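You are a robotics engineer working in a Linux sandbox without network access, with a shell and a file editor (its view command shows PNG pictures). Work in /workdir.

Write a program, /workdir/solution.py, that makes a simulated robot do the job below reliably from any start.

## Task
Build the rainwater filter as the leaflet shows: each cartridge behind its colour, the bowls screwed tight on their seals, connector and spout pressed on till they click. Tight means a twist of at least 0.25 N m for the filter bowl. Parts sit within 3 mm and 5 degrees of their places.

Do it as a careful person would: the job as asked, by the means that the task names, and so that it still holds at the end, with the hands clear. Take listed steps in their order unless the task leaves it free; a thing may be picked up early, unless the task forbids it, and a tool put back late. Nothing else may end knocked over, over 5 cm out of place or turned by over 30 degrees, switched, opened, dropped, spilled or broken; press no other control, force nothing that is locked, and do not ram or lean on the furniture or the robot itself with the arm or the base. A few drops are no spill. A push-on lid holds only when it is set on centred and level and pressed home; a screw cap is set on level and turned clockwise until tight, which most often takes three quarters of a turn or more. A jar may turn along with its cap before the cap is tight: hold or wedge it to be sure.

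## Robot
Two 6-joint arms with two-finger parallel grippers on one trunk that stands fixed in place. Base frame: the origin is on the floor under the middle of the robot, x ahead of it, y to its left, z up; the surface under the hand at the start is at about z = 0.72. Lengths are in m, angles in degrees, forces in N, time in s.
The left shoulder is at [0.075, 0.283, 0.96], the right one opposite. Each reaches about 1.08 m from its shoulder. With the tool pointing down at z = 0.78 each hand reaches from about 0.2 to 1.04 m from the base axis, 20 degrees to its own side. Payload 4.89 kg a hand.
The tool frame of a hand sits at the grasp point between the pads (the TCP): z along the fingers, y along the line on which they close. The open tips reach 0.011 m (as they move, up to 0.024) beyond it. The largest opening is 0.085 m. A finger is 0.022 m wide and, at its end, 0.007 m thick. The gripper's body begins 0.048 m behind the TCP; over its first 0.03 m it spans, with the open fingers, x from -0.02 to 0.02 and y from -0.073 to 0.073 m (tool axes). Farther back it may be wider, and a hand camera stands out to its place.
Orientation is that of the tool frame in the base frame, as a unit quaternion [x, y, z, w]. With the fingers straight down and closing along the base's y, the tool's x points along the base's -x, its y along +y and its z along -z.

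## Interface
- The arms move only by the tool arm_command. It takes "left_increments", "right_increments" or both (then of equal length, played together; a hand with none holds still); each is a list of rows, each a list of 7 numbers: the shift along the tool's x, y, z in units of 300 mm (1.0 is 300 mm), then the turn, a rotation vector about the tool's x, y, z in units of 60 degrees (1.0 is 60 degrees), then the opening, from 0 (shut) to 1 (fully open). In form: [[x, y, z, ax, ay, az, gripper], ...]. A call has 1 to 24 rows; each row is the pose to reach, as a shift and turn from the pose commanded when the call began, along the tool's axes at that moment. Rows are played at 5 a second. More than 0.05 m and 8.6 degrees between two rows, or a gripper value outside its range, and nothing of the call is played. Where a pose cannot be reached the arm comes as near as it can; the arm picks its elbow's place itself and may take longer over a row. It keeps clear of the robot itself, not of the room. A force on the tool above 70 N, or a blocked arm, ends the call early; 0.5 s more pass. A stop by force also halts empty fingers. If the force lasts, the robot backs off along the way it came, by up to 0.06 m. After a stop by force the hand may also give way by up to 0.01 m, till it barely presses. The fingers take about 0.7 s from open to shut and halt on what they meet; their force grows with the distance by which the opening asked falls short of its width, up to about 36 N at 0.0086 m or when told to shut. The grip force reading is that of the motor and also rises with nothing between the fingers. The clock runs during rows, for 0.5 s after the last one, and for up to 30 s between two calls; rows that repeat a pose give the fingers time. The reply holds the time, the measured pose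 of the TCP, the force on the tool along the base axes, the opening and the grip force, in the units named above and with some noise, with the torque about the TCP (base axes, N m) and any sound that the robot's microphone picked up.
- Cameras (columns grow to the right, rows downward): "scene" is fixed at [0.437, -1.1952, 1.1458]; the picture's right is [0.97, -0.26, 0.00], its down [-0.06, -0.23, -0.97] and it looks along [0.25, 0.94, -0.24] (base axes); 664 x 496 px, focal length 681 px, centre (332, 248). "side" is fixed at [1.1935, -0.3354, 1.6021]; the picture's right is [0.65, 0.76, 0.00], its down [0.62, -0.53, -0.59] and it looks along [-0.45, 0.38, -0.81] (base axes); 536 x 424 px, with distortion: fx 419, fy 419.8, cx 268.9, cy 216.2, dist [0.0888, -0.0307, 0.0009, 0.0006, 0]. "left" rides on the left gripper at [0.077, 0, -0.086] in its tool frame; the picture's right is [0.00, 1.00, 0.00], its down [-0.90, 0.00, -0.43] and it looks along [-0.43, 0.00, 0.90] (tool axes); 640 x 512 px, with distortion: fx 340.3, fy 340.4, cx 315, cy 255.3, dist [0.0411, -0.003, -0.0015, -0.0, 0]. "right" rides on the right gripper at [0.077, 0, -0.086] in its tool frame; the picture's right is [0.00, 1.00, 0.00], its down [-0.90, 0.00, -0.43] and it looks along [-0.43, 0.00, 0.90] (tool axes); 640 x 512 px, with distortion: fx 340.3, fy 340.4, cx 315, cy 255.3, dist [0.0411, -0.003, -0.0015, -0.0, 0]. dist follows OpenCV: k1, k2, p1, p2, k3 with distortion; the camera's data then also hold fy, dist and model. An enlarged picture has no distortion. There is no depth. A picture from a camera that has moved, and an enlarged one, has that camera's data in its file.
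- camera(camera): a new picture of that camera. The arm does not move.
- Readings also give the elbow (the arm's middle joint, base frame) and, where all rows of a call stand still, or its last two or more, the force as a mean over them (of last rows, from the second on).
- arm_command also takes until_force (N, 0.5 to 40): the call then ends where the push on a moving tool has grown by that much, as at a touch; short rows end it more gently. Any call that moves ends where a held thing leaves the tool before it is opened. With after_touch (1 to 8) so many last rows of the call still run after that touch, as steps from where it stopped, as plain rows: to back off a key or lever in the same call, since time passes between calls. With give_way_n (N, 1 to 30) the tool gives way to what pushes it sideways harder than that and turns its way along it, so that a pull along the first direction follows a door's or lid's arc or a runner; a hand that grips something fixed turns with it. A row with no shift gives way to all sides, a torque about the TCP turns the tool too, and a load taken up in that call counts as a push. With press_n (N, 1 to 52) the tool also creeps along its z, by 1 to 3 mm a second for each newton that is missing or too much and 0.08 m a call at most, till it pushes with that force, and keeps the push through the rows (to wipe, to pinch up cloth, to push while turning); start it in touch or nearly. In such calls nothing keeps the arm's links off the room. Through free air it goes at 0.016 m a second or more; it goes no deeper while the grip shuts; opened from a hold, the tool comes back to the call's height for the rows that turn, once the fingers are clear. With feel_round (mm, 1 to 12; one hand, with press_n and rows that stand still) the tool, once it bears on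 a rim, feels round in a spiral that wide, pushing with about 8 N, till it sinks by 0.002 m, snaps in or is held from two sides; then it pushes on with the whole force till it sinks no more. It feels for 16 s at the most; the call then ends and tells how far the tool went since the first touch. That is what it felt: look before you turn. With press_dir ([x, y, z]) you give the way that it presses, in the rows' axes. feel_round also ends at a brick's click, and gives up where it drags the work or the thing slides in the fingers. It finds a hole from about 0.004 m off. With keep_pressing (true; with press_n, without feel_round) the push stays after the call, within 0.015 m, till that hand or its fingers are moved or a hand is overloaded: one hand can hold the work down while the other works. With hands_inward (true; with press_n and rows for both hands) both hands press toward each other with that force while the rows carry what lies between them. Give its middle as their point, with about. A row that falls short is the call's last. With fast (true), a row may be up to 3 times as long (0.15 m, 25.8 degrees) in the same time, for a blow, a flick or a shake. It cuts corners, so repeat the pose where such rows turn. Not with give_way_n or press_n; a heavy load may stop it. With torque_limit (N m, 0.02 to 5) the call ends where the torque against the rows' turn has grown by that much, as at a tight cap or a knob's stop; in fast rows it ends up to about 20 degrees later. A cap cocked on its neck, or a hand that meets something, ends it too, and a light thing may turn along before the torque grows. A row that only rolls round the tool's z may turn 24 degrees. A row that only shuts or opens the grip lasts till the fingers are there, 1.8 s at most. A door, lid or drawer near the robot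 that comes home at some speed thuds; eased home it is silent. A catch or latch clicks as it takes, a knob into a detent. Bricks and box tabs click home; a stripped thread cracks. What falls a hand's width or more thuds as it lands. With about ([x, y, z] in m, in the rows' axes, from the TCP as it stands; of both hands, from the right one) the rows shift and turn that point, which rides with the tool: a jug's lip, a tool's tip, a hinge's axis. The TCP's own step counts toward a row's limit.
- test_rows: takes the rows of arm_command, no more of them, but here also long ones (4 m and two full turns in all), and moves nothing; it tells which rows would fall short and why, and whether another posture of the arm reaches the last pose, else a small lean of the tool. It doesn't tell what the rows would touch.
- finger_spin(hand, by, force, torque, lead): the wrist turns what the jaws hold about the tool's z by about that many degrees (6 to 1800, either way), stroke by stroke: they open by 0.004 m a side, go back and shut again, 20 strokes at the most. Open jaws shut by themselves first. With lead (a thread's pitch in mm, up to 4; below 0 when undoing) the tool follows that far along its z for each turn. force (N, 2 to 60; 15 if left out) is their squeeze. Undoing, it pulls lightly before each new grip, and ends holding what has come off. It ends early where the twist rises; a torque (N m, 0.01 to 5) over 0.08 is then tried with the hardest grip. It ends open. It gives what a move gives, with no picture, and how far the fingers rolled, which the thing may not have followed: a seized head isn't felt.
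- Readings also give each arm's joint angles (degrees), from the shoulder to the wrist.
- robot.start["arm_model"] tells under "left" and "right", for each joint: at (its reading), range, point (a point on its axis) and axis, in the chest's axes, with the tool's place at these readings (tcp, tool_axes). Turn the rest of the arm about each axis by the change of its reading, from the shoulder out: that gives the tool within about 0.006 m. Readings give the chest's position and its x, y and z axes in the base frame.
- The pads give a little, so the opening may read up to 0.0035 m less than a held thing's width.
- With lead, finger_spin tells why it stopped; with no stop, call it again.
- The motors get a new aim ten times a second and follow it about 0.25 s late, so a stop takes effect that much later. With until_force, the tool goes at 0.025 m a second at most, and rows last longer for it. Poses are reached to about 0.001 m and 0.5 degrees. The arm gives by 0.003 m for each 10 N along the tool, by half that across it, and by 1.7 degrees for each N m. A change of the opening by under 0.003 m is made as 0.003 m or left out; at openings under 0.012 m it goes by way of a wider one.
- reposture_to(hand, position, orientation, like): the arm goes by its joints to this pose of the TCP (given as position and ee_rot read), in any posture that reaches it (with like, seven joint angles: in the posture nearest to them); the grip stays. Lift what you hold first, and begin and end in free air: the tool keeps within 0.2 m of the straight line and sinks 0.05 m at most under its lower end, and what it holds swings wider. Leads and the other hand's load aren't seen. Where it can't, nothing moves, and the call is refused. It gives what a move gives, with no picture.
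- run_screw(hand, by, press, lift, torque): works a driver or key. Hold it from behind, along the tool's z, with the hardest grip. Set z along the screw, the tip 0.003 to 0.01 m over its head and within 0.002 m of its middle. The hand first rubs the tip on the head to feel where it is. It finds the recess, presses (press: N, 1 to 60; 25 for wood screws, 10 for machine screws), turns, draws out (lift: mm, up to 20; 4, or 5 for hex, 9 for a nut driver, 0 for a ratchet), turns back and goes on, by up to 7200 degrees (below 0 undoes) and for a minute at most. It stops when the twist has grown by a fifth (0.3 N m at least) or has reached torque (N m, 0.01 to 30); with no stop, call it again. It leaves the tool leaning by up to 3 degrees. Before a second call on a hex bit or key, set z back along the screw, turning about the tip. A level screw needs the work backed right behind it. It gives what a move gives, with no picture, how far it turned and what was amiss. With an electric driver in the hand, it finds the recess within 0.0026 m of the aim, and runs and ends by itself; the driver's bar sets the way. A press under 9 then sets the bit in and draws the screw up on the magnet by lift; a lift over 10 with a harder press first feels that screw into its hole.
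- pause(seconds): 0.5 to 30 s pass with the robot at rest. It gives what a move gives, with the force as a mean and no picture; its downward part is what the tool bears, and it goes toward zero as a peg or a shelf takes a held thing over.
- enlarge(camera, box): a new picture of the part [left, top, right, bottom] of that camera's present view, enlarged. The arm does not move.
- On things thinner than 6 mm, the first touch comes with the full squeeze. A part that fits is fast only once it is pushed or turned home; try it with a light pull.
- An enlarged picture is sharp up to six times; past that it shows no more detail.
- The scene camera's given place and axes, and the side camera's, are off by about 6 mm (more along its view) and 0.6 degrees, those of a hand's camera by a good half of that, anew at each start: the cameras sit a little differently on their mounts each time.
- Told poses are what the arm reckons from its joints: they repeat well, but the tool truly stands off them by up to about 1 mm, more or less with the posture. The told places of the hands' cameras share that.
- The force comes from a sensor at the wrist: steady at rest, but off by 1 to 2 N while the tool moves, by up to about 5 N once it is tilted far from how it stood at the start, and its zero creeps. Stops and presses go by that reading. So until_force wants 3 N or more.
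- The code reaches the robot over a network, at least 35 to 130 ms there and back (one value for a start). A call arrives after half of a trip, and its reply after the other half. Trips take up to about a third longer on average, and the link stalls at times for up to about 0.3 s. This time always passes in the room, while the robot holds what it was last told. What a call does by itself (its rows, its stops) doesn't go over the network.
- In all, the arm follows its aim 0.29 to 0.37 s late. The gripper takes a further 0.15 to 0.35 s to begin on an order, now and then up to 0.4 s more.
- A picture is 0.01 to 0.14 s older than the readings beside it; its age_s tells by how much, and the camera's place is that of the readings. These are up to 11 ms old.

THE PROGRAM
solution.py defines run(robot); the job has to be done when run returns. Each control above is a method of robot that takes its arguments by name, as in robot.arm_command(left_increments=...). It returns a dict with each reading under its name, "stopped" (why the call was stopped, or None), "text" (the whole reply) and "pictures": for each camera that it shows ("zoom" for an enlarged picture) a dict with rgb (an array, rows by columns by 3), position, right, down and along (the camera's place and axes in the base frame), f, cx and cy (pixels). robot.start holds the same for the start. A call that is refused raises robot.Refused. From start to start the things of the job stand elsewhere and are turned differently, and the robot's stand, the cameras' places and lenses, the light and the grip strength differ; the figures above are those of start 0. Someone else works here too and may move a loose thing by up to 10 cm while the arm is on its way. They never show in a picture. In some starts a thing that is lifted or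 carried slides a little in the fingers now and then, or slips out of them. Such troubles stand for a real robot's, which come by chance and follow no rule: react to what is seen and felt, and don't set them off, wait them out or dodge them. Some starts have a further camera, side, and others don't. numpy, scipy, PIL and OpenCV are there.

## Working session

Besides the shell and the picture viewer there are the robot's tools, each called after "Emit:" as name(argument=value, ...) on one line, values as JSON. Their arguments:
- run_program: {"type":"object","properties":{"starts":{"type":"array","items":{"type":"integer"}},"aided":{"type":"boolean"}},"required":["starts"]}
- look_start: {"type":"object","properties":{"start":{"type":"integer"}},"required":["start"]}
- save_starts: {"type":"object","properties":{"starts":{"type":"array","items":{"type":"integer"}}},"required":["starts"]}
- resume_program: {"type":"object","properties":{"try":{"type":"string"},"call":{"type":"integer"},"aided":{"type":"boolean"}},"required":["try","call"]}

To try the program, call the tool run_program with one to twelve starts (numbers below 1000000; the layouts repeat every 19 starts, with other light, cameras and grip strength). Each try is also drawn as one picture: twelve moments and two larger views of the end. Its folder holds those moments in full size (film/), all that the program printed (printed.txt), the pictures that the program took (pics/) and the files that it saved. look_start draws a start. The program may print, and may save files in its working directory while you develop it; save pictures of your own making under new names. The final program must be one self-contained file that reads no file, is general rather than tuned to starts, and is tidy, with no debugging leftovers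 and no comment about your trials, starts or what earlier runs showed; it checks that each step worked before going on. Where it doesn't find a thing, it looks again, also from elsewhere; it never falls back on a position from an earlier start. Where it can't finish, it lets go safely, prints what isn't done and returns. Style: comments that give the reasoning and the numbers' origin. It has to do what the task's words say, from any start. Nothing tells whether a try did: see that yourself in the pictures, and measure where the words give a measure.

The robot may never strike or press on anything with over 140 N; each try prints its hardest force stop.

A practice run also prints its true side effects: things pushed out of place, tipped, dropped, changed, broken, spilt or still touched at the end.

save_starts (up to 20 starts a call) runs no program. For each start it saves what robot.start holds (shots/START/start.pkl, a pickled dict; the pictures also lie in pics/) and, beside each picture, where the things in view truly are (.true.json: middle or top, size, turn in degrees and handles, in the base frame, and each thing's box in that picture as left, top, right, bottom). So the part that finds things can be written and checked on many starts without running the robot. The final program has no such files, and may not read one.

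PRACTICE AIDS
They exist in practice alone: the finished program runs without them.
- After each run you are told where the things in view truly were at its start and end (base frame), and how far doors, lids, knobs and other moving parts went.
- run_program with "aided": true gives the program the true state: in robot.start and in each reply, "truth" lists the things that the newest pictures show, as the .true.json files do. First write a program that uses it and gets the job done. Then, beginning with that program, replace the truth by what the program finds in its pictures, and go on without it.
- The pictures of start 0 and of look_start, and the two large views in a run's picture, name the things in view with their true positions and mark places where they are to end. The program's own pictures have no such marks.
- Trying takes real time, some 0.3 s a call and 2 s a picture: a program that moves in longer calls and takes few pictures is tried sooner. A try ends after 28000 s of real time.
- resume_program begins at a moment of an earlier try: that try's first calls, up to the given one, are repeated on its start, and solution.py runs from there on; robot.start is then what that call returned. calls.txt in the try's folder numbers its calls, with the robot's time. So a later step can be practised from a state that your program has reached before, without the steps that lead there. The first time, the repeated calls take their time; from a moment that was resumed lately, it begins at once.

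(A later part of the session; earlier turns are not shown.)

View /workdir/v/a.png

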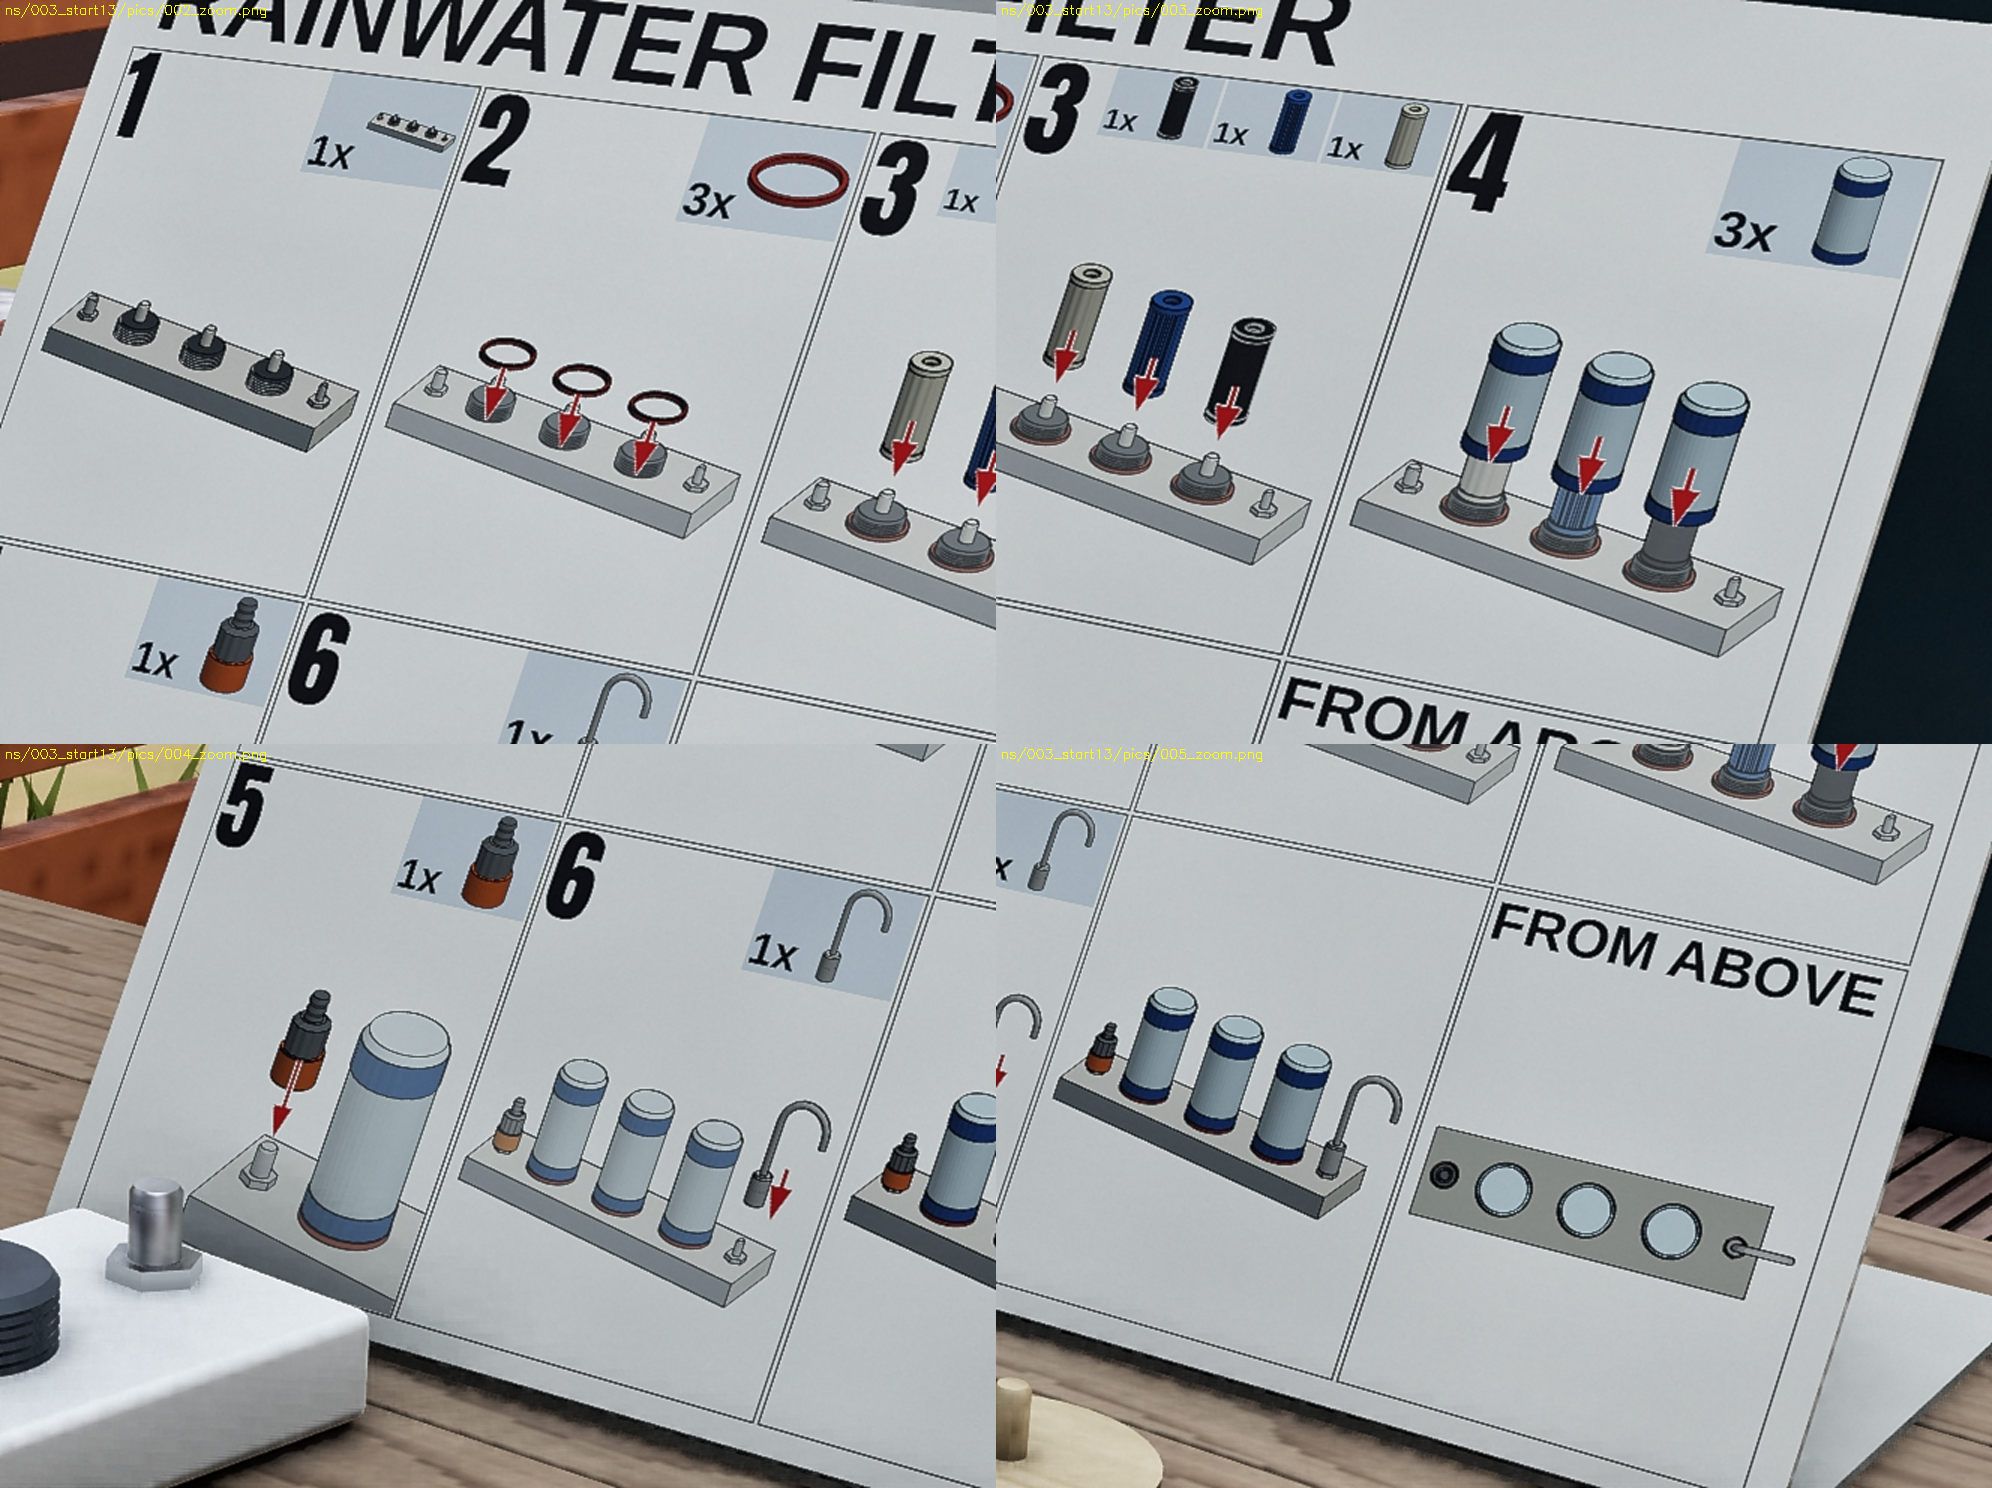

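View /workdir/v/b.png

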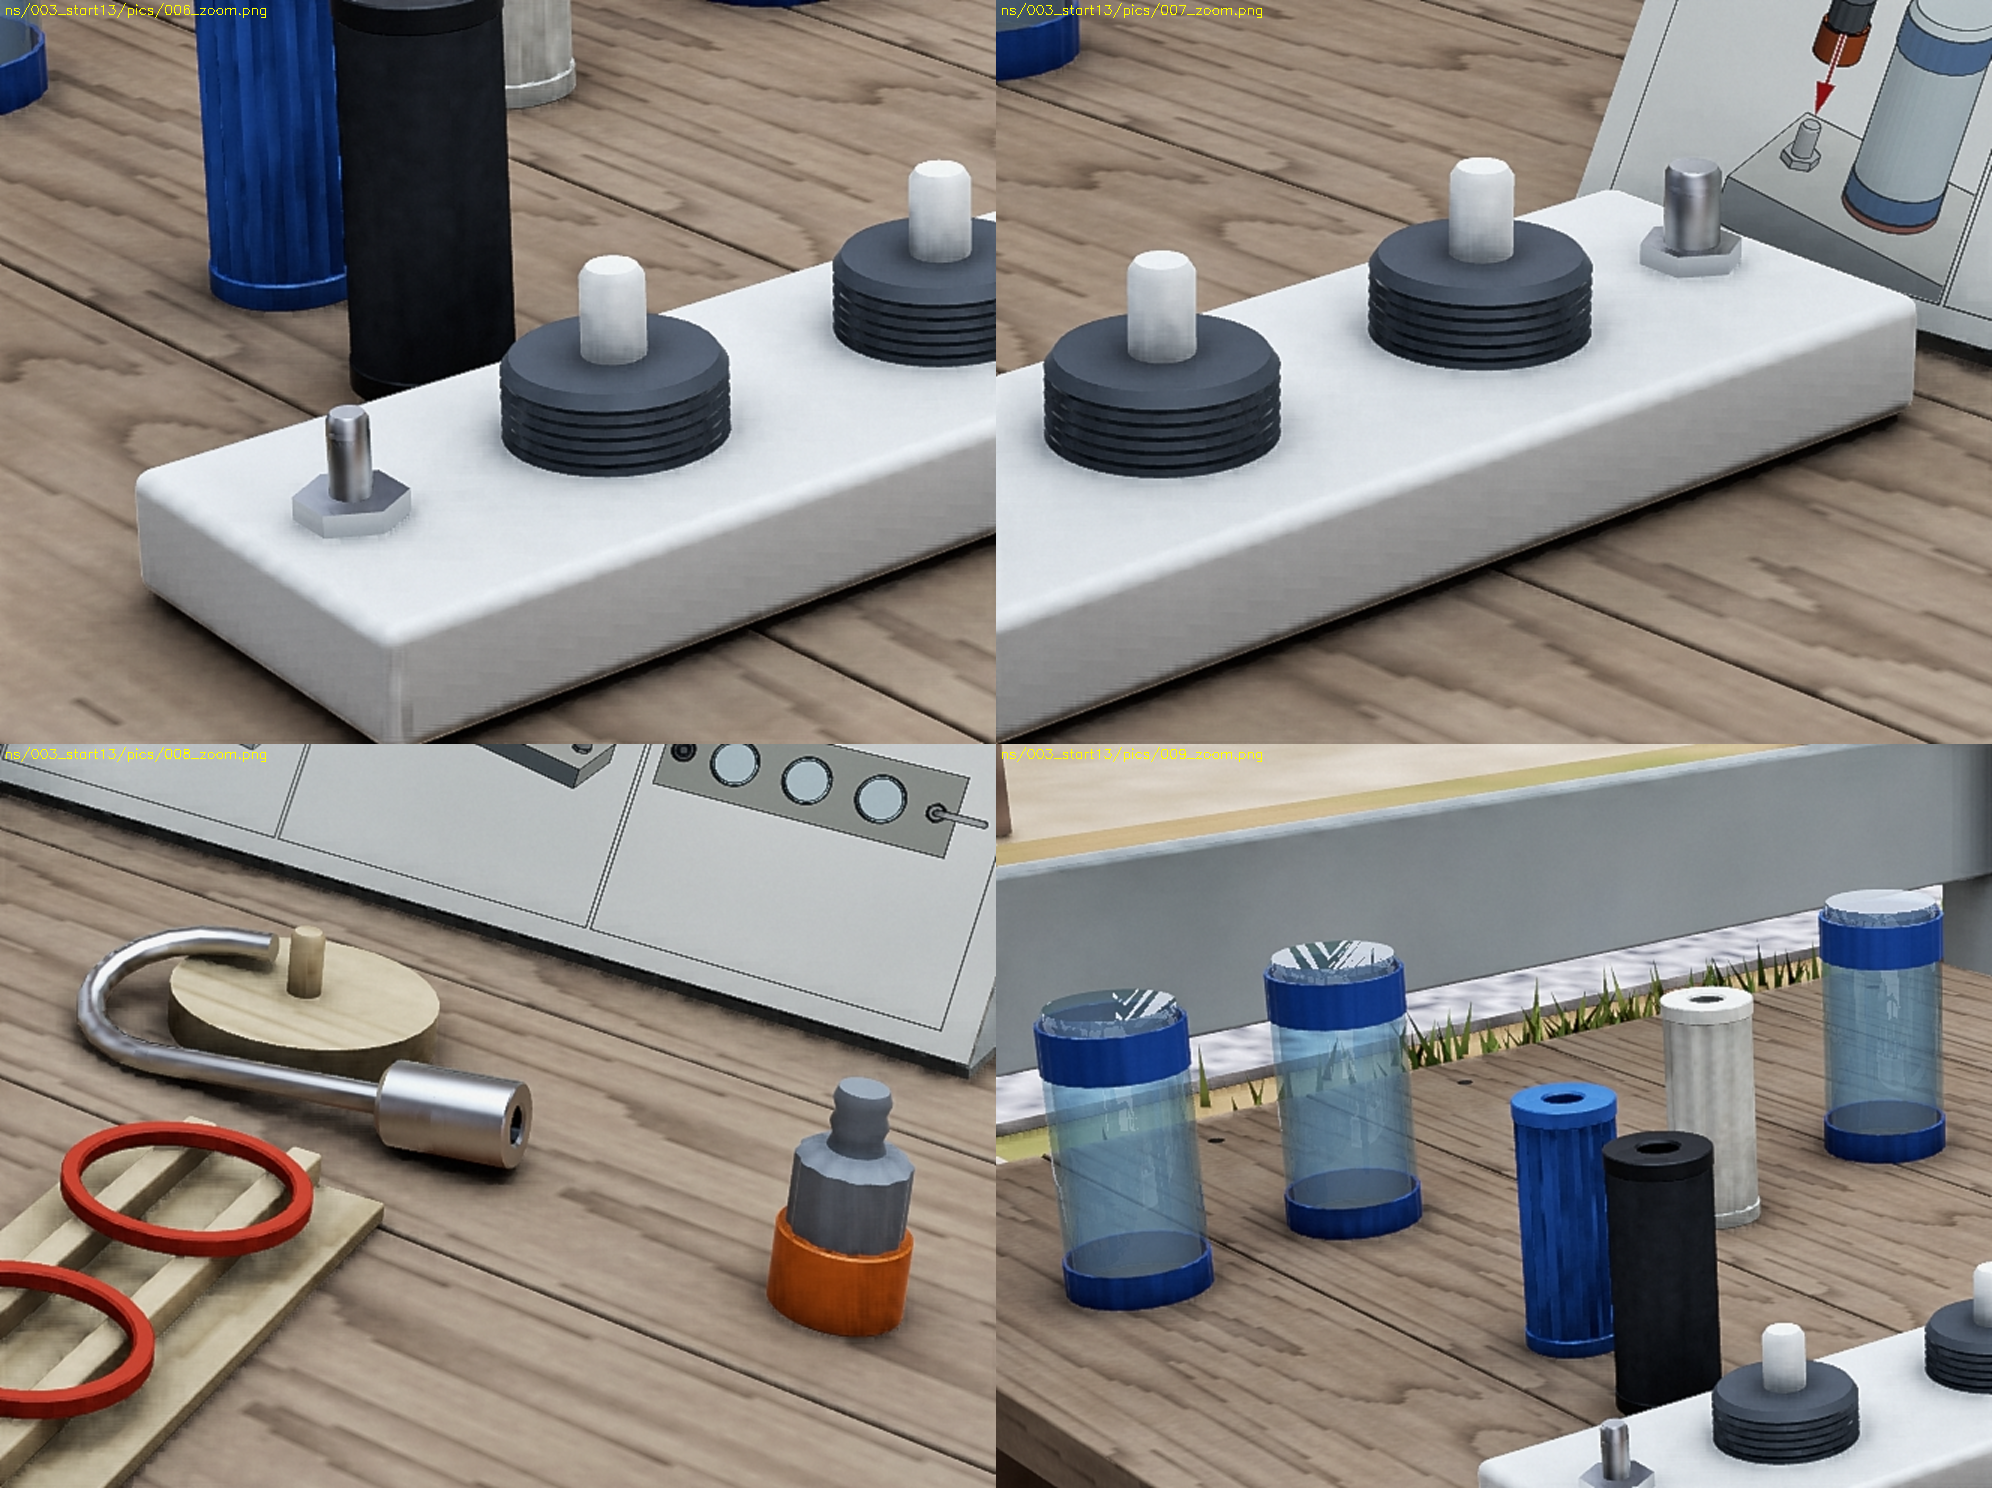

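Emit:
save_starts(starts=[19,20,22,31,35,38,50,54,1000,1001])

```text
shots/19: start.pkl, pics/000_scene.true.json, pics/000_right.true.json, pics/000_left.true.json, pics/000_side.true.json
shots/20: start.pkl, pics/000_scene.true.json, pics/000_right.true.json, pics/000_left.true.json, pics/000_side.true.json
shots/22: start.pkl, pics/000_scene.true.json, pics/000_right.true.json, pics/000_left.true.json, pics/000_side.true.json
shots/31: start.pkl, pics/000_scene.true.json, pics/000_right.true.json, pics/000_left.true.json, pics/000_side.true.json
shots/35: start.pkl, pics/000_scene.true.json, pics/000_right.true.json, pics/000_left.true.json, pics/000_side.true.json
shots/38: start.pkl, pics/000_scene.true.json, pics/000_right.true.json, pics/000_left.true.json, pics/000_side.true.json
shots/50: start.pkl, pics/000_scene.true.json, pics/000_right.true.json, pics/000_left.true.json, pics/000_side.true.json
shots/54: start.pkl, pics/000_scene.true.json, pics/000_right.true.json, pics/000_left.true.json, pics/000_side.true.json
shots/1000: start.pkl, pics/000_scene.true.json, pics/000_right.true.json, pics/000_left.true.json, pics/000_side.true.json
shots/1001: start.pkl, pics/000_scene.true.json, pics/000_right.true.json, pics/000_left.true.json, pics/000_side.true.json
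```

```bash
cd /workdir; cat > summ2.py <<'E'
import json,pickle,sys
for s in map(int,sys.argv[1:]):
    t=json.load(open(f'shots/{s}/pics/000_scene.true.json'))['things']
    st=pickle.load(open(f'shots/{s}/start.pkl','rb'))
    print('==',s,s%19,list(st['pictures']),st['left_position'],st['right_position'], st['pictures']['scene']['position'],st['pictures']['scene']['f'],st['pictures']['left']['f'],st['pictures']['left']['rgb'].shape,st['pictures']['left'].get('dist'))
    for x in t:
        if x['name'] in('filter base','swivel spout'): print('   ',x['name'],x['centre'],x['yaw'],x['tilt'])
E
python3 summ2.py 0 19 38 1 20 3 22 12 31 50 1000 16 35 54 13 1001 2 4 5 6 7 8 9
```

```text
== 0 0 ['scene', 'right', 'left', 'side'] [0.5785, 0.3403, 1.0196] [0.5472, -0.1179, 1.0666] [ 0.437  -1.1952  1.1458] 681.4 340.3 (512, 640, 3) [ 0.0411 -0.003  -0.0015 -0.      0.    ]
    filter base [0.761, 0.008, 0.754] 163.0 0
    swivel spout [0.914, -0.188, 0.735] 21.0 100
== 19 0 ['scene', 'right', 'left', 'side'] [0.5711, 0.3406, 0.987] [0.5393, -0.1526, 1.0736] [ 0.2764 -0.7356  1.1746] 652.0 340.3 (512, 640, 3) [ 0.0411 -0.003  -0.0015 -0.      0.    ]
    filter base [0.761, 0.008, 0.754] 163.0 0
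    swivel spout [0.914, -0.188, 0.735] 21.0 100
== 38 0 ['scene', 'right', 'left', 'side'] [0.5511, 0.35, 0.9903] [0.6379, -0.2509, 1.0105] [ 0.1359 -1.0529  1.242 ] 681.4 340.3 (512, 640, 3) [ 0.0411 -0.003  -0.0015 -0.      0.    ]
    filter base [0.761, 0.008, 0.754] 163.0 0
    swivel spout [0.914, -0.188, 0.735] 21.0 100
== 1 1 ['scene', 'right', 'left', 'side'] [0.5907, 0.2954, 0.9698] [0.6395, -0.2212, 1.0526] [ 0.3241 -0.8348  1.2097] 657.1 340.3 (512, 640, 3) [ 0.0411 -0.003  -0.0015 -0.      0.    ]
    filter base [0.752, 0.02, 0.754] 9.0 0
    swivel spout [0.808, -0.161, 0.798] -110.0 0
== 20 1 ['scene', 'right', 'left', 'side'] [0.6749, 0.2933, 1.0761] [0.5802, -0.2159, 0.9857] [0.1001 0.6499 1.1577] 580.0 340.3 (512, 640, 3) [ 0.0411 -0.003  -0.0015 -0.      0.    ]
    filter base [0.752, 0.02, 0.754] 9.0 0
    swivel spout [0.808, -0.161, 0.798] -110.0 0
== 3 3 ['scene', 'right', 'left', 'side'] [0.4984, 0.3367, 0.9728] [0.566, -0.1871, 1.0576] [ 0.6405 -0.9176  1.1367] 600.6 340.3 (512, 640, 3) [ 0.0411 -0.003  -0.0015 -0.      0.    ]
    filter base [0.766, 0.06, 0.754] -14.0 0
    swivel spout [0.915, -0.271, 0.735] -178.0 89
== 22 3 ['scene', 'right', 'left', 'side'] [0.5405, 0.3816, 1.0076] [0.53, -0.1807, 0.9903] [-0.1228 -1.3773  1.4109] 681.4 340.3 (512, 640, 3) [ 0.0411 -0.003  -0.0015 -0.      0.    ]
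    filter base [0.766, 0.06, 0.754] -14.0 0
    swivel spout [0.915, -0.271, 0.735] -178.0 89
== 12 12 ['scene', 'right', 'left', 'side'] [0.3502, 0.8966, 1.0604] [0.5601, 0.0016, 1.0077] [ 0.7873 -0.5054  1.2278] 669.0 340.3 (512, 640, 3) [ 0.0411 -0.003  -0.0015 -0.      0.    ]
    filter base [0.551, 0.359, 0.754] -69.0 0
    swivel spout [0.836, 0.257, 0.737] 164.0 96
== 31 12 ['scene', 'right', 'left', 'side'] [0.3456, 0.9176, 0.9726] [0.5601, 0.02, 1.0416] [ 0.7401 -0.5229  1.1527] 681.4 340.3 (512, 640, 3) [ 0.0411 -0.003  -0.0015 -0.      0.    ]
    filter base [0.551, 0.359, 0.754] -69.0 0
    swivel spout [0.836, 0.257, 0.737] 164.0 96
== 50 12 ['scene', 'right', 'left', 'side'] [0.5231, 0.6084, 0.9988] [0.5595, 0.018, 1.0738] [ 0.9354 -0.8349  1.1151] 681.4 340.3 (512, 640, 3) [ 0.0411 -0.003  -0.0015 -0.      0.    ]
    filter base [0.551, 0.359, 0.754] -69.0 0
    swivel spout [0.836, 0.257, 0.737] 164.0 96
== 1000 12 ['scene', 'right', 'left', 'side'] [0.4358, 0.4771, 0.9709] [0.5603, 0.0093, 0.996] [ 0.9948 -0.3928  1.2185] 591.6 340.3 (512, 640, 3) [ 0.0411 -0.003  -0.0015 -0.      0.    ]
    filter base [0.551, 0.359, 0.754] -69.0 0
    swivel spout [0.836, 0.257, 0.737] 164.0 96
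== 16 16 ['scene', 'right', 'left', 'side'] [0.6575, 0.2435, 1.0583] [0.5369, -0.1609, 0.9743] [ 0.3431 -0.8859  1.1498] 636.2 340.3 (512, 640, 3) [ 0.0411 -0.003  -0.0015 -0.      0.    ]
    filter base [0.678, -0.034, 0.754] -73.0 0
    swivel spout [0.796, -0.16, 0.745] 78.0 73
== 35 16 ['scene', 'right', 'left', 'side'] [0.6605, 0.3062, 1.0384] [0.7053, -0.2148, 0.9845] [ 0.434  -0.9237  1.1279] 648.6 340.3 (512, 640, 3) [ 0.0411 -0.003  -0.0015 -0.      0.    ]
    filter base [0.678, -0.034, 0.754] -73.0 0
    swivel spout [0.796, -0.16, 0.745] 78.0 73
== 54 16 ['scene', 'right', 'left', 'side'] [0.5777, 0.216, 1.0421] [0.6572, -0.2113, 1.0655] [-0.0471  0.8802  1.4226] 681.4 340.3 (512, 640, 3) [ 0.0411 -0.003  -0.0015 -0.      0.    ]
    filter base [0.678, -0.034, 0.754] -73.0 0
    swivel spout [0.796, -0.16, 0.745] 78.0 73
== 13 13 ['scene', 'right', 'left', 'side'] [0.5592, 0.3107, 1.0761] [0.5764, -0.2232, 1.0349] [ 0.1509 -0.6428  1.1217] 625.5 340.3 (512, 640, 3) [ 0.0411 -0.003  -0.0015 -0.      0.    ]
    filter base [0.761, 0.008, 0.754] 176.0 0
    swivel spout [0.869, -0.214, 0.734] 11.0 95
== 1001 13 ['scene', 'right', 'left', 'side'] [0.5178, 0.2149, 1.065] [0.5187, -0.2126, 1.0022] [0.1679 0.6323 1.2568] 570.3 340.3 (512, 640, 3) [ 0.0411 -0.003  -0.0015 -0.      0.    ]
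    filter base [0.761, 0.008, 0.754] 176.0 0
    swivel spout [0.869, -0.214, 0.734] 11.0 95
== 2 2 ['scene', 'right', 'left', 'side'] [0.3496, 0.9002, 1.0172] [0.4713, 0.0507, 1.0663] [ 1.1527 -0.7345  1.1363] 681.4 340.3 (512, 640, 3) [ 0.0411 -0.003  -0.0015 -0.      0.    ]
    filter base [0.579, 0.418, 0.754] 130.0 0
    swivel spout [0.828, 0.357, 0.798] -27.0 0
== 4 4 ['scene', 'right', 'left', 'side'] [0.3504, 0.892, 0.9697] [0.5562, 0.0688, 1.0419] [ 1.0652 -0.774   1.2265] 681.4 340.3 (512, 640, 3) [ 0.0411 -0.003  -0.0015 -0.      0.    ]
    filter base [0.574, 0.392, 0.754] 151.0 0
    swivel spout [0.958, 0.324, 0.728] -90.0 94
== 5 5 ['scene', 'right', 'left', 'side'] [0.5703, 0.3696, 1.0621] [0.543, -0.1392, 1.0636] [ 0.4471 -0.8303  1.1508] 660.6 340.3 (512, 640, 3) [ 0.0411 -0.003  -0.0015 -0.      0.    ]
    filter base [0.695, 0.013, 0.754] 94.0 0
    swivel spout [0.808, -0.149, 0.798] -93.0 0
== 6 6 ['scene', 'right', 'left', 'side'] [0.6237, 0.3294, 1.0264] [0.5196, -0.2109, 1.0759] [0.3795 0.8055 1.1872] 681.4 340.3 (512, 640, 3) [ 0.0411 -0.003  -0.0015 -0.      0.    ]
    filter base [0.688, -0.062, 0.754] -107.0 0
    swivel spout [0.887, -0.225, 0.728] 36.0 94
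== 7 7 ['scene', 'right', 'left', 'side'] [0.6926, 0.218, 0.9787] [0.5775, -0.3324, 0.9789] [ 0.1081 -0.6381  1.1042] 542.1 340.3 (512, 640, 3) [ 0.0411 -0.003  -0.0015 -0.      0.    ]
    filter base [0.797, -0.128, 0.754] -5.0 0
    swivel spout [0.901, -0.299, 0.728] 2.0 94
== 8 8 ['scene', 'right', 'left', 'side'] [0.5926, 0.3283, 0.9793] [0.6189, -0.2528, 1.0596] [ 0.1755 -0.7982  1.0916] 586.7 340.3 (512, 640, 3) [ 0.0411 -0.003  -0.0015 -0.      0.    ]
    filter base [0.754, 0.038, 0.754] 31.0 0
    swivel spout [0.891, -0.343, 0.728] 58.0 94
== 9 9 ['scene', 'right', 'left', 'side'] [0.6851, 0.3622, 1.0523] [0.5443, -0.1366, 1.0438] [ 0.5481 -1.2036  1.1698] 681.4 340.3 (512, 640, 3) [ 0.0411 -0.003  -0.0015 -0.      0.    ]
    filter base [0.699, -0.033, 0.754] -118.0 0
    swivel spout [0.9, -0.227, 0.798] -88.0 0
```

```bash
mkdir -p /workdir/src; cd /workdir; cat > src/exp_lib.py <<'E'
import numpy as np, cv2, time, pickle
from scipy.spatial.transform import Rotation as Rot
def pose(p,R):
    T=np.eye(4); T[:3,:3]=R; T[:3,3]=p; return T
def down(yaw=0,tilt=0):
    # yaw: azimuth the camera looks toward (deg); tilt: tool z leans toward that azimuth
    return Rot.from_euler('z',yaw,degrees=True).as_matrix()@Rot.from_euler('y',-tilt,degrees=True).as_matrix()@np.diag([-1.,1,-1])
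class Bot:
    def __init__(s,robot):
        s.r=robot; s.last=robot.start; s.cmd={}; s.g={}
        for h in('left','right'):
            s.cmd[h]=s.meas(h); s.g[h]=min(1,s.last[h+'_width']/0.085)
    def meas(s,h): return pose(s.last[h+'_position'],Rot.from_quat(s.last[h+'_ee_rot']).as_matrix())
    def show(s,h,tag=''):
        l=s.last
        print(tag,'t',l['clock'],'p',l[h+'_position'],'F',l[h+'_ft_force'],'T',l[h+'_torque'],'w',l[h+'_width'],'g',l[h+'_gripper_force'],'stop',l['stopped'],[x for x in l['text'].split('\n') if not x.startswith(('left_','right_','chest','clock'))])
    def move(s,h,T,g=None,step=0.04,rs=8,hold=0,tag='',**kw):
        g=s.g[h] if g is None else g
        while True:
            A=s.cmd[h]; D=np.linalg.inv(A)@T; rv=Rot.from_matrix(D[:3,:3]).as_rotvec(degrees=True)
            n=max(1,int(np.ceil(max(np.linalg.norm(D[:3,3])/step,np.linalg.norm(rv)/rs))))
            m=min(n,24-hold)
            rows=[[*(D[:3,3]*k/n/0.3),*(rv*k/n/60),g] for k in range(1,m+1)]
            rows=[[float(x) for x in r] for r in rows]
            if m==n: rows+=[rows[-1]]*hold
            t=time.time()
            s.last=s.r.arm_command(**{h+'_increments':rows},**kw); s.g[h]=g
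            s.cmd[h]=A@pose(D[:3,3]*m/n,Rot.from_rotvec(rv*m/n,degrees=True).as_matrix())
            s.show(h,tag+' real %.1f'%(time.time()-t))
            if s.last['stopped'] or kw: s.cmd[h]=s.meas(h); return s.last
            if m==n: return s.last
    def rel(s,h,d,**kw):
        T=s.cmd[h].copy(); T[:3,3]+=d; return s.move(h,T,**kw)
    def grip(s,h,w,**kw): return s.move(h,s.cmd[h],g=min(1,w/0.085),**kw)
def things(robot,name): return [t for t in robot.start['truth'] if t['name']==name]
E
cat > solution.py <<'E'
import sys,os; sys.path.insert(0,'/workdir/src')
from exp_lib import *
def run(robot):
    print(os.getcwd(), dir(robot))
    b=Bot(robot)
    r=b.move('right',pose([0.66,0.0,0.92],down(0)))
    print(r.keys(), r['pictures'].keys()); print(r['text'])
    for c in ['right']:
        t=time.time(); r=robot.camera(camera=c); print(time.time()-t, r.keys(), r['text'], {k:v for k,v in r['pictures'][c].items() if k!='rgb'})
    t=time.time(); r=robot.enlarge(camera='right',box=[200,150,440,342]); print(time.time()-t, r.keys(), r['text'], {k:v for k,v in r['pictures']['zoom'].items() if k!='rgb'})
    print(robot.test_rows(right_increments=[[-1,0,0,0,0,0,1]]))
    r=robot.pause(seconds=0.5); print(r['text'])
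E
```

```text
(no output)
```

Emit:
run_program(starts=[5], aided=true)

```text
start 5: the program ran to its end; ended at 3 s after 5 calls; force stops 0; side effects: none; picture: runs/005_start5/film.png
truly, at the start (base frame, m): filter base middle [0.695, 0.013, 0.754], turned 94.0 degrees; bowl seal middle [0.542, -0.261, 0.735], turned -83.0 degrees; white cartridge middle [0.783, 0.259, 0.77], turned 88.0 degrees; bowl seal middle [0.627, -0.25, 0.735], turned -83.0 degrees; blue cartridge middle [0.565, 0.186, 0.77], turned -54.0 degrees; bowl seal middle [0.711, -0.239, 0.735], turned -83.0 degrees; black cartridge middle [0.68, 0.278, 0.77], turned -68.0 degrees; filter bowl middle [0.585, 0.372, 0.78], turned -127.0 degrees; filter bowl middle [0.7, 0.371, 0.78], turned -119.0 degrees; filter bowl middle [0.859, 0.409, 0.78], turned -85.0 degrees; hose connector middle [0.779, -0.365, 0.748], turned 111.0 degrees; swivel spout middle [0.808, -0.149, 0.798], turned -93.0 degrees; seal rest middle [0.627, -0.25, 0.726], turned 7.0 degrees; spout stand middle [0.81, -0.124, 0.735], turned -93.0 degrees
truly, at the end (base frame, m): filter base middle [0.695, 0.013, 0.754], turned 94.0 degrees; bowl seal middle [0.542, -0.261, 0.735], turned -83.0 degrees; white cartridge middle [0.783, 0.259, 0.77], turned 88.0 degrees; bowl seal middle [0.627, -0.25, 0.735], turned -83.0 degrees; blue cartridge middle [0.565, 0.186, 0.77], turned -54.0 degrees; bowl seal middle [0.711, -0.239, 0.735], turned -83.0 degrees; black cartridge middle [0.68, 0.278, 0.77], turned -68.0 degrees; filter bowl middle [0.585, 0.372, 0.78], turned -127.0 degrees; filter bowl middle [0.7, 0.371, 0.78], turned -119.0 degrees; filter bowl middle [0.859, 0.409, 0.78], turned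 -85.0 degrees; hose connector middle [0.779, -0.365, 0.748], turned 111.0 degrees; swivel spout middle [0.808, -0.149, 0.798], turned -93.0 degrees; spout stand middle [0.81, -0.124, 0.735], turned -93.0 degrees; seal rest middle [0.627, -0.25, 0.726], turned 7.0 degrees; filter leaflet middle [0.997, 0.021, 0.853], turned -90.0 degrees
'foot_top_z': [0.72, 0.82]}, {'name': 'bowl seal', 'centre': [0.627, -0.25, 0.735], 'size': [0.06, 0.06, 0.005], 'yaw': -83.0, 'tilt': 0, 'foot_top_z': [0.733, 0.738]}, {'name': 'blue cartridge', 'centre': [0.565, 0.186, 0.77], 'size': [0.04, 0.04, 0.1], 'yaw': -54.0, 'tilt': 0, 'foot_top_z': [0.72, 0.82]}, {'name': 'bowl seal', 'centre': [0.711, -0.239, 0.735], 'size': [0.06, 0.06, 0.005], 'yaw': -83.0, 'tilt': 0, 'foot_top_z': [0.733, 0.738]}, {'name': 'black cartridge', 'centre': [0.68, 0.278, 0.77], 'size': [0.04, 0.04, 0.1], 'yaw': -68.0, 'tilt': 0, 'foot_top_z': [0.72, 0.82]}, {'name': 'filter bowl', 'centre': [0.585, 0.372, 0.78], 'size': [0.058, 0.058, 0.12], 'yaw': -127.0, 'tilt': 0, 'foot_top_z': [0.72, 0.84]}, {'name': 'filter bowl', 'centre': [0.7, 0.371, 0.78], 'size': [0.058, 0.058, 0.12], 'yaw': -119.0, 'tilt': 0, 'foot_top_z': [0.72, 0.84]}, {'name': 'filter bowl', 'centre': [0.859, 0.409, 0.78], 'size': [0.058, 0.058, 0.12], 'yaw': -85.0, 'tilt': 0, 'foot_top_z': [0.72, 0.84]}, {'name': 'hose connector', 'centre': [0.779, -0.365, 0.748], 'size': [0.03, 0.029, 0.056], 'yaw': 111.0, 'tilt': 0, 'foot_top_z': [0.72, 0.776]}, {'name': 'swivel spout', 'centre': [0.808, -0.149, 0.798], 'size': [0.071, 0.022, 0.133], 'yaw': -93.0, 'tilt': 0, 'foot_top_z': [0.732, 0.865]}, {'name': 'spout stand', 'centre': [0.81, -0.124, 0.735], 'size': [0.072, 0.072, 0.03], 'yaw': -93.0, 'tilt': 0, 'foot_top_z': [0.72, 0.75]}, {'name': 'seal rest',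 'centre': [0.627, -0.25, 0.726], 'size': [0.25, 0.07, 0.013], 'yaw': 7.0, 'tilt': 0, 'foot_top_z': [0.72, 0.733]}, {'name': 'filter leaflet', 'centre': [0.997, 0.021, 0.853], 'size': [0.42, 0.193, 0.265], 'yaw': -90.0, 'tilt': 0, 'foot_top_z': [0.72, 0.985]}], 'pictures': {}}
clock: 3.2
left_position: [0.5703, 0.3698, 1.0621]
left_ee_rot: [0.0, 1.0, 0.0, 0.0]
left_ft_force: [0.4, 0.3, 0.0]
left_mean force: [0.46, 0.33, -0.15]
left_torque: [-0.03, 0.06, 0.04]
left_width: 0.0853
left_gripper_force: 0.0
left_joint angles: [-9.5, 1.6, 0.0, 100.3, 101.8, 90.0, -9.5]
left_elbow: [0.073, 0.4153, 1.3849]
right_position: [0.6605, 0.0001, 0.92]
right_ee_rot: [-0.001, 1.0, 0.0, 0.0]
right_ft_force: [0.0, -0.3, 0.2]
right_mean force: [0.15, -0.13, 0.39]
right_torque: [0.05, -0.02, 0.01]
right_width: 0.0853
right_gripper_force: 0.1
right_joint angles: [24.5, 36.7, 0.0, 74.1, 110.8, 90.0, 24.4]
right_elbow: [0.2879, -0.309, 1.3009]
chest position: [0.0001, -0.0, 0.9599]
chest axes: [[1.0, 0.0, 0.0], [0.0, 1.0, 0.0], [0.0, 0.0, 1.0]]
```

```bash
cd /workdir; d=$(ls -d runs/* | tail -1); cat $d/printed.txt | cut -c1-1500; ls $d/pics; cat $d/calls.txt
```

```text
/workdir/runs/005_start5 ['Refused', '__class__', '__delattr__', '__dict__', '__dir__', '__doc__', '__eq__', '__firstlineno__', '__format__', '__ge__', '__getattr__', '__getattribute__', '__getstate__', '__gt__', '__hash__', '__init__', '__init_subclass__', '__le__', '__lt__', '__module__', '__ne__', '__new__', '__reduce__', '__reduce_ex__', '__repr__', '__setattr__', '__sizeof__', '__static_attributes__', '__str__', '__subclasshook__', '__weakref__', '_answer', '_n', 'start']
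 real 1.8 t 1.9 p [0.6601, -0.0003, 0.9208] F [0.2, 0.1, 0.6] T [0.01, 0.01, 0.01] w 0.0853 g 0.1 stop None ["right joints allow a turn about the tool's z of: [150.0, -200.0]"]
dict_keys(['stopped', 'text', 'clock', 'left_position', 'left_ee_rot', 'left_ft_force', 'left_torque', 'left_width', 'left_gripper_force', 'left_joint angles', 'left_elbow', 'right_position', 'right_ee_rot', 'right_ft_force', 'right_torque', 'right_width', 'right_gripper_force', 'right_joint angles', 'right_elbow', "right joints allow a turn about the tool's z of", 'chest position', 'chest axes', 'truth', 'pictures']) dict_keys([])
clock: 1.9
left_position: [0.5702, 0.3697, 1.0622]
left_ee_rot: [0.0, 1.0, 0.0, 0.0]
left_ft_force: [0.3, 0.0, -0.1]
left_torque: [-0.01, 0.06, 0.04]
left_width: 0.0853
left_gripper_force: 0.1
left_joint angles: [-9.5, 1.6, 0.0, 100.3, 101.9, 90.0, -9.5]
left_elbow: [0.073, 0.4153, 1.3849]
right_position: [0.6601, -0.0003, 0.9208]
right_ee_rot: [-0.001, 1.0, -0.001, 0.0]
right_ft_force: [0.2, 0.1, 0.6]
right_torque: [0.01, 0.01, 0.01]
right_width: 0.0853
right_gripper_force: 0.1
right_joint angles: [24.4, 36.6, 0.0, 74.0, 110.6, 90.1, 24.4]
right_elbow: [0.2879, -0.309, 1.3009]
right joints allow a turn about the tool's z of: [150.0, -200.0]
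chest position: [0.0001, 0.0001, 0.9599]
chest axes: [[1.0, 0.0001, 0.0], [-0.0001, 1.0, -0.0001], [0.0, 0.0001, 1.0]]
1.700211524963379 dict_keys(['stopped', 'text', 'taken', 'truth', 'pictures']) taken {'position': array([ 5.837e-01, -9.000e-04,  1.007e+00]), 'right': array([-4.e-04,  1.e+00, -1.e-04]), 'down': array([9.035e-01, 4.000e-04, 4.287e-01]), 'along': array([ 4.287e-01,  1.000e-04, -9.035e-01]), 'f': 340.3, 'cx': 315.0, 'cy': 255.3, 'fy': 340.4, 'dist': array([ 0.0411, -0.003 , -0.0015, -0.    ,  0.    ]), 'model': 'radial', 'age_s': 0.12}
1.3517119884490967 dict_keys(['stopped', 'text', '2.68 times; it has an f, cx and cy of its own', 'truth', 'pictures']) 2.68 times; it has an f, cx and cy of its own {'position': array([ 5.8390e-01, -9.0000e-04,  1.0067e+00]), 'right': array([-4.e-04,  1.e+00,  5.e-04]), 'down': array([9.032e-01, 1.000e-04, 4.292e-01]), 'along': array([ 4.292e-01,  6.000e-04, -9.032e-01]), 'f': 911.0, 'cx': 306.7, 'cy': 280.2, 'age_s': 0.1}
{'stopped': None, 'text': 'right hand would fall short: row 1 (row 1: joint 3 at its end (1 is at the shoulder); short by 0.101 m and 0.0 degrees; no clear posture reaches the last pose from here)', 'right hand would fall short': 'row 1 (row 1: joint 3 at its end (1 is at the shoulder); short by 0.101 m and 0.0 degrees; no clear posture reaches the last pose from here)', 'truth': [{'name': 'filter base', 'centre': [0.695, 0.013, 0.754], 'size': [0.36, 0.1, 0.068], 'yaw': 94.0, 'tilt': 0, 'foot_top_z': [0.72, 0.788]}, {'name': 'bowl seal', 'centre': [0.542, -0.261, 0.735], 'size': [0.06, 0.06, 0.005], 'yaw': -83.0, 'tilt': 0, 'foot_top_z': [0.733, 0.738]}, {'name': 'white cartridge', 'centre': [0.783, 0.259, 0.77], 'size': [0.04, 0.04, 0.1], 'yaw': 88.0, 'tilt': 0, 'foot_top_z': [0.72, 0.82]}, {'name': 'bowl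 seal', 'centre': [0.627, -0.25, 0.735], 'size': [0.06, 0.06, 0.005], 'yaw': -83.0, 'tilt': 0, 'foot_top_z': [0.733, 0.738]}, {'name': 'blue cartridge', 'centre': [0.565, 0.186, 0.77], 'size': [0.04, 0.04, 0.1], 'yaw': -54.0, 'tilt': 0, 'foot_top_z': [0.72, 0.82]}, {'name': 'bowl seal', 'centre': [0.711, -0.239, 0.735], 'size': [0.06, 0.06, 0.005], 'yaw': -83.0, 'tilt': 0, 'foot_top_z': [0.733, 0.738]}, {'name': 'black cartridge', 'centre': [0.68, 0.278, 0.77], 'size': [0.04, 0.04, 0.1], 'yaw': -68.0, 'tilt': 0, 'foot_top_z': [0.72, 0.82]}, {'name': 'filter bowl', 'centre': [0.585, 0.372, 0.78], 'size': [0.058, 0.058, 0.12], 'yaw': -127.0, 'tilt': 0, 'foot_top_z': [0.72, 0.
clock: 3.2
left_position: [0.5703, 0.3698, 1.0621]
left_ee_rot: [0.0, 1.0, 0.0, 0.0]
left_ft_force: [0.4, 0.3, 0.0]
left_mean force: [0.46, 0.33, -0.15]
left_torque: [-0.03, 0.06, 0.04]
left_width: 0.0853
left_gripper_force: 0.0
left_joint angles: [-9.5, 1.6, 0.0, 100.3, 101.8, 90.0, -9.5]
left_elbow: [0.073, 0.4153, 1.3849]
right_position: [0.6605, 0.0001, 0.92]
right_ee_rot: [-0.001, 1.0, 0.0, 0.0]
right_ft_force: [0.0, -0.3, 0.2]
right_mean force: [0.15, -0.13, 0.39]
right_torque: [0.05, -0.02, 0.01]
right_width: 0.0853
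right_gripper_force: 0.1
right_joint angles: [24.5, 36.7, 0.0, 74.1, 110.8, 90.0, 24.4]
right_elbow: [0.2879, -0.309, 1.3009]
chest position: [0.0001, -0.0, 0.9599]
chest axes: [[1.0, 0.0, 0.0], [0.0, 1.0, 0.0], [0.0, 0.0, 1.0]]
000_left.json
000_left.png
000_right.json
000_right.png
000_scene.json
000_scene.png
000_side.json
000_side.png
002_right.json
002_right.png
003_zoom.json
003_zoom.png
1 1.9 s arm_command
2 2.0 s camera
3 2.1 s enlarge
4 2.1 s test_rows
5 3.2 s pause
```

```bash
cd /workdir; cat >> src/exp_lib.py <<'E'
import sys
def tolog():
    sys.stdout=open('log.txt','w',buffering=1)
def proj(pic,P):
    d=np.asarray(P,float)-pic['position']; x=d@pic['right']/(d@pic['along']); y=d@pic['down']/(d@pic['along'])
    if 'dist' in pic:
        k1,k2,p1,p2,k3=pic['dist']; r2=x*x+y*y; s=1+k1*r2+k2*r2*r2+k3*r2**3
        x,y=x*s+2*p1*x*y+p2*(r2+2*x*x),y*s+p1*(r2+2*y*y)+2*p2*x*y
    return np.stack([pic['f']*x+pic['cx'],pic.get('fy',pic['f'])*y+pic['cy']],-1)
def campic(b,h):
    p=dict(b.r.start['pictures'][h])
    if h in('left','right'):
        T0=pose(b.r.start[h+'_position'],Rot.from_quat(b.r.start[h+'_ee_rot']).as_matrix()); D=b.meas(h)@np.linalg.inv(T0)
        p['position']=D[:3,:3]@p['position']+D[:3,3]
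        for k in('right','down','along'): p[k]=D[:3,:3]@p[k]
    return p
def zoom(b,cam,P,rad):
    p=campic(b,cam); u,v=proj(p,P); r=p['f']*rad/((np.asarray(P)-p['position'])@p['along']); H,W=p['rgb'].shape[:2]
    return b.r.enlarge(camera=cam,box=[int(max(0,u-r*W/H)),int(max(0,v-r)),int(min(W,u+r*W/H)),int(min(H,v+r))])
E
cat > solution.py <<'E'
import sys,os; sys.path.insert(0,'/workdir/src')
from exp_lib import *
def run(robot):
    tolog()
    b=Bot(robot)
    # gripper seen from the scene camera, broadside and edge-on, at several openings
    b.move('right',pose([0.55,-0.38,0.93],down(70)),hold=2)
    P=[0.55,-0.38,1.02]
    for w in (0.085,0.06,0.03,0.0):
        b.grip('right',w,hold=3); zoom(b,'scene',P,0.14); robot.camera(camera='right')
    b.move('right',pose([0.55,-0.38,0.93],down(-20)),hold=2,g=1); zoom(b,'scene',P,0.14)
    for P,r in (([0.706,-0.142,0.765],0.03),([0.70,-0.075,0.765],0.04),([0.779,-0.365,0.748],0.04),([0.808,-0.149,0.798],0.085),([0.542,-0.261,0.735],0.03),([0.585,0.372,0.78],0.075),([0.565,0.186,0.77],0.07)):
        zoom(b,'scene',P,r)
    for yaw,p in ((0,[0.69,0.01,0.92]),(90,[0.69,0.01,0.92]),(-90,[0.69,0.01,0.92]),(0,[0.68,0.09,0.86])):
        b.move('right',pose(p,down(yaw)),hold=2); robot.camera(camera='right')
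    b.move('right',pose([0.6,0.01,0.86],down(0,35)),hold=2); robot.camera(camera='right')
E
```

```text
(no output)
```

Emit:
run_program(starts=[5])

```text
start 5: the program ran to its end; ended at 35 s after 33 calls; force stops 0; side effects: none; picture: runs/006_start5/film.png
truly, at the start (base frame, m): filter base middle [0.695, 0.013, 0.754], turned 94.0 degrees; bowl seal middle [0.542, -0.261, 0.735], turned -83.0 degrees; white cartridge middle [0.783, 0.259, 0.77], turned 88.0 degrees; bowl seal middle [0.627, -0.25, 0.735], turned -83.0 degrees; blue cartridge middle [0.565, 0.186, 0.77], turned -54.0 degrees; bowl seal middle [0.711, -0.239, 0.735], turned -83.0 degrees; black cartridge middle [0.68, 0.278, 0.77], turned -68.0 degrees; filter bowl middle [0.585, 0.372, 0.78], turned -127.0 degrees; filter bowl middle [0.7, 0.371, 0.78], turned -119.0 degrees; filter bowl middle [0.859, 0.409, 0.78], turned -85.0 degrees; hose connector middle [0.779, -0.365, 0.748], turned 111.0 degrees; swivel spout middle [0.808, -0.149, 0.798], turned -93.0 degrees; seal rest middle [0.627, -0.25, 0.726], turned 7.0 degrees; spout stand middle [0.81, -0.124, 0.735], turned -93.0 degrees
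truly, at the end (base frame, m): filter base middle [0.695, 0.013, 0.754], turned 94.0 degrees; bowl seal middle [0.542, -0.261, 0.735], turned -83.0 degrees; white cartridge middle [0.783, 0.259, 0.77], turned 88.0 degrees; bowl seal middle [0.627, -0.25, 0.735], turned -83.0 degrees; blue cartridge middle [0.565, 0.186, 0.77], turned -54.0 degrees; bowl seal middle [0.711, -0.239, 0.735], turned -83.0 degrees; black cartridge middle [0.68, 0.278, 0.77], turned -68.0 degrees; filter bowl middle [0.585, 0.372, 0.78], turned -127.0 degrees; filter bowl middle [0.7, 0.371, 0.78], turned -119.0 degrees; filter bowl middle [0.859, 0.409, 0.78], turned -85.0 degrees; hose connector middle [0.779, -0.365, 0.748], turned 111.0 degrees; swivel spout middle [0.808, -0.149, 0.798], turned -93.0 degrees; spout stand middle [0.81, -0.124, 0.735], turned -93.0 degrees; seal rest middle [0.627, -0.25, 0.726], turned 7.0 degrees; filter leaflet middle [0.997, 0.021, 0.853], turned -90.0 degrees
```

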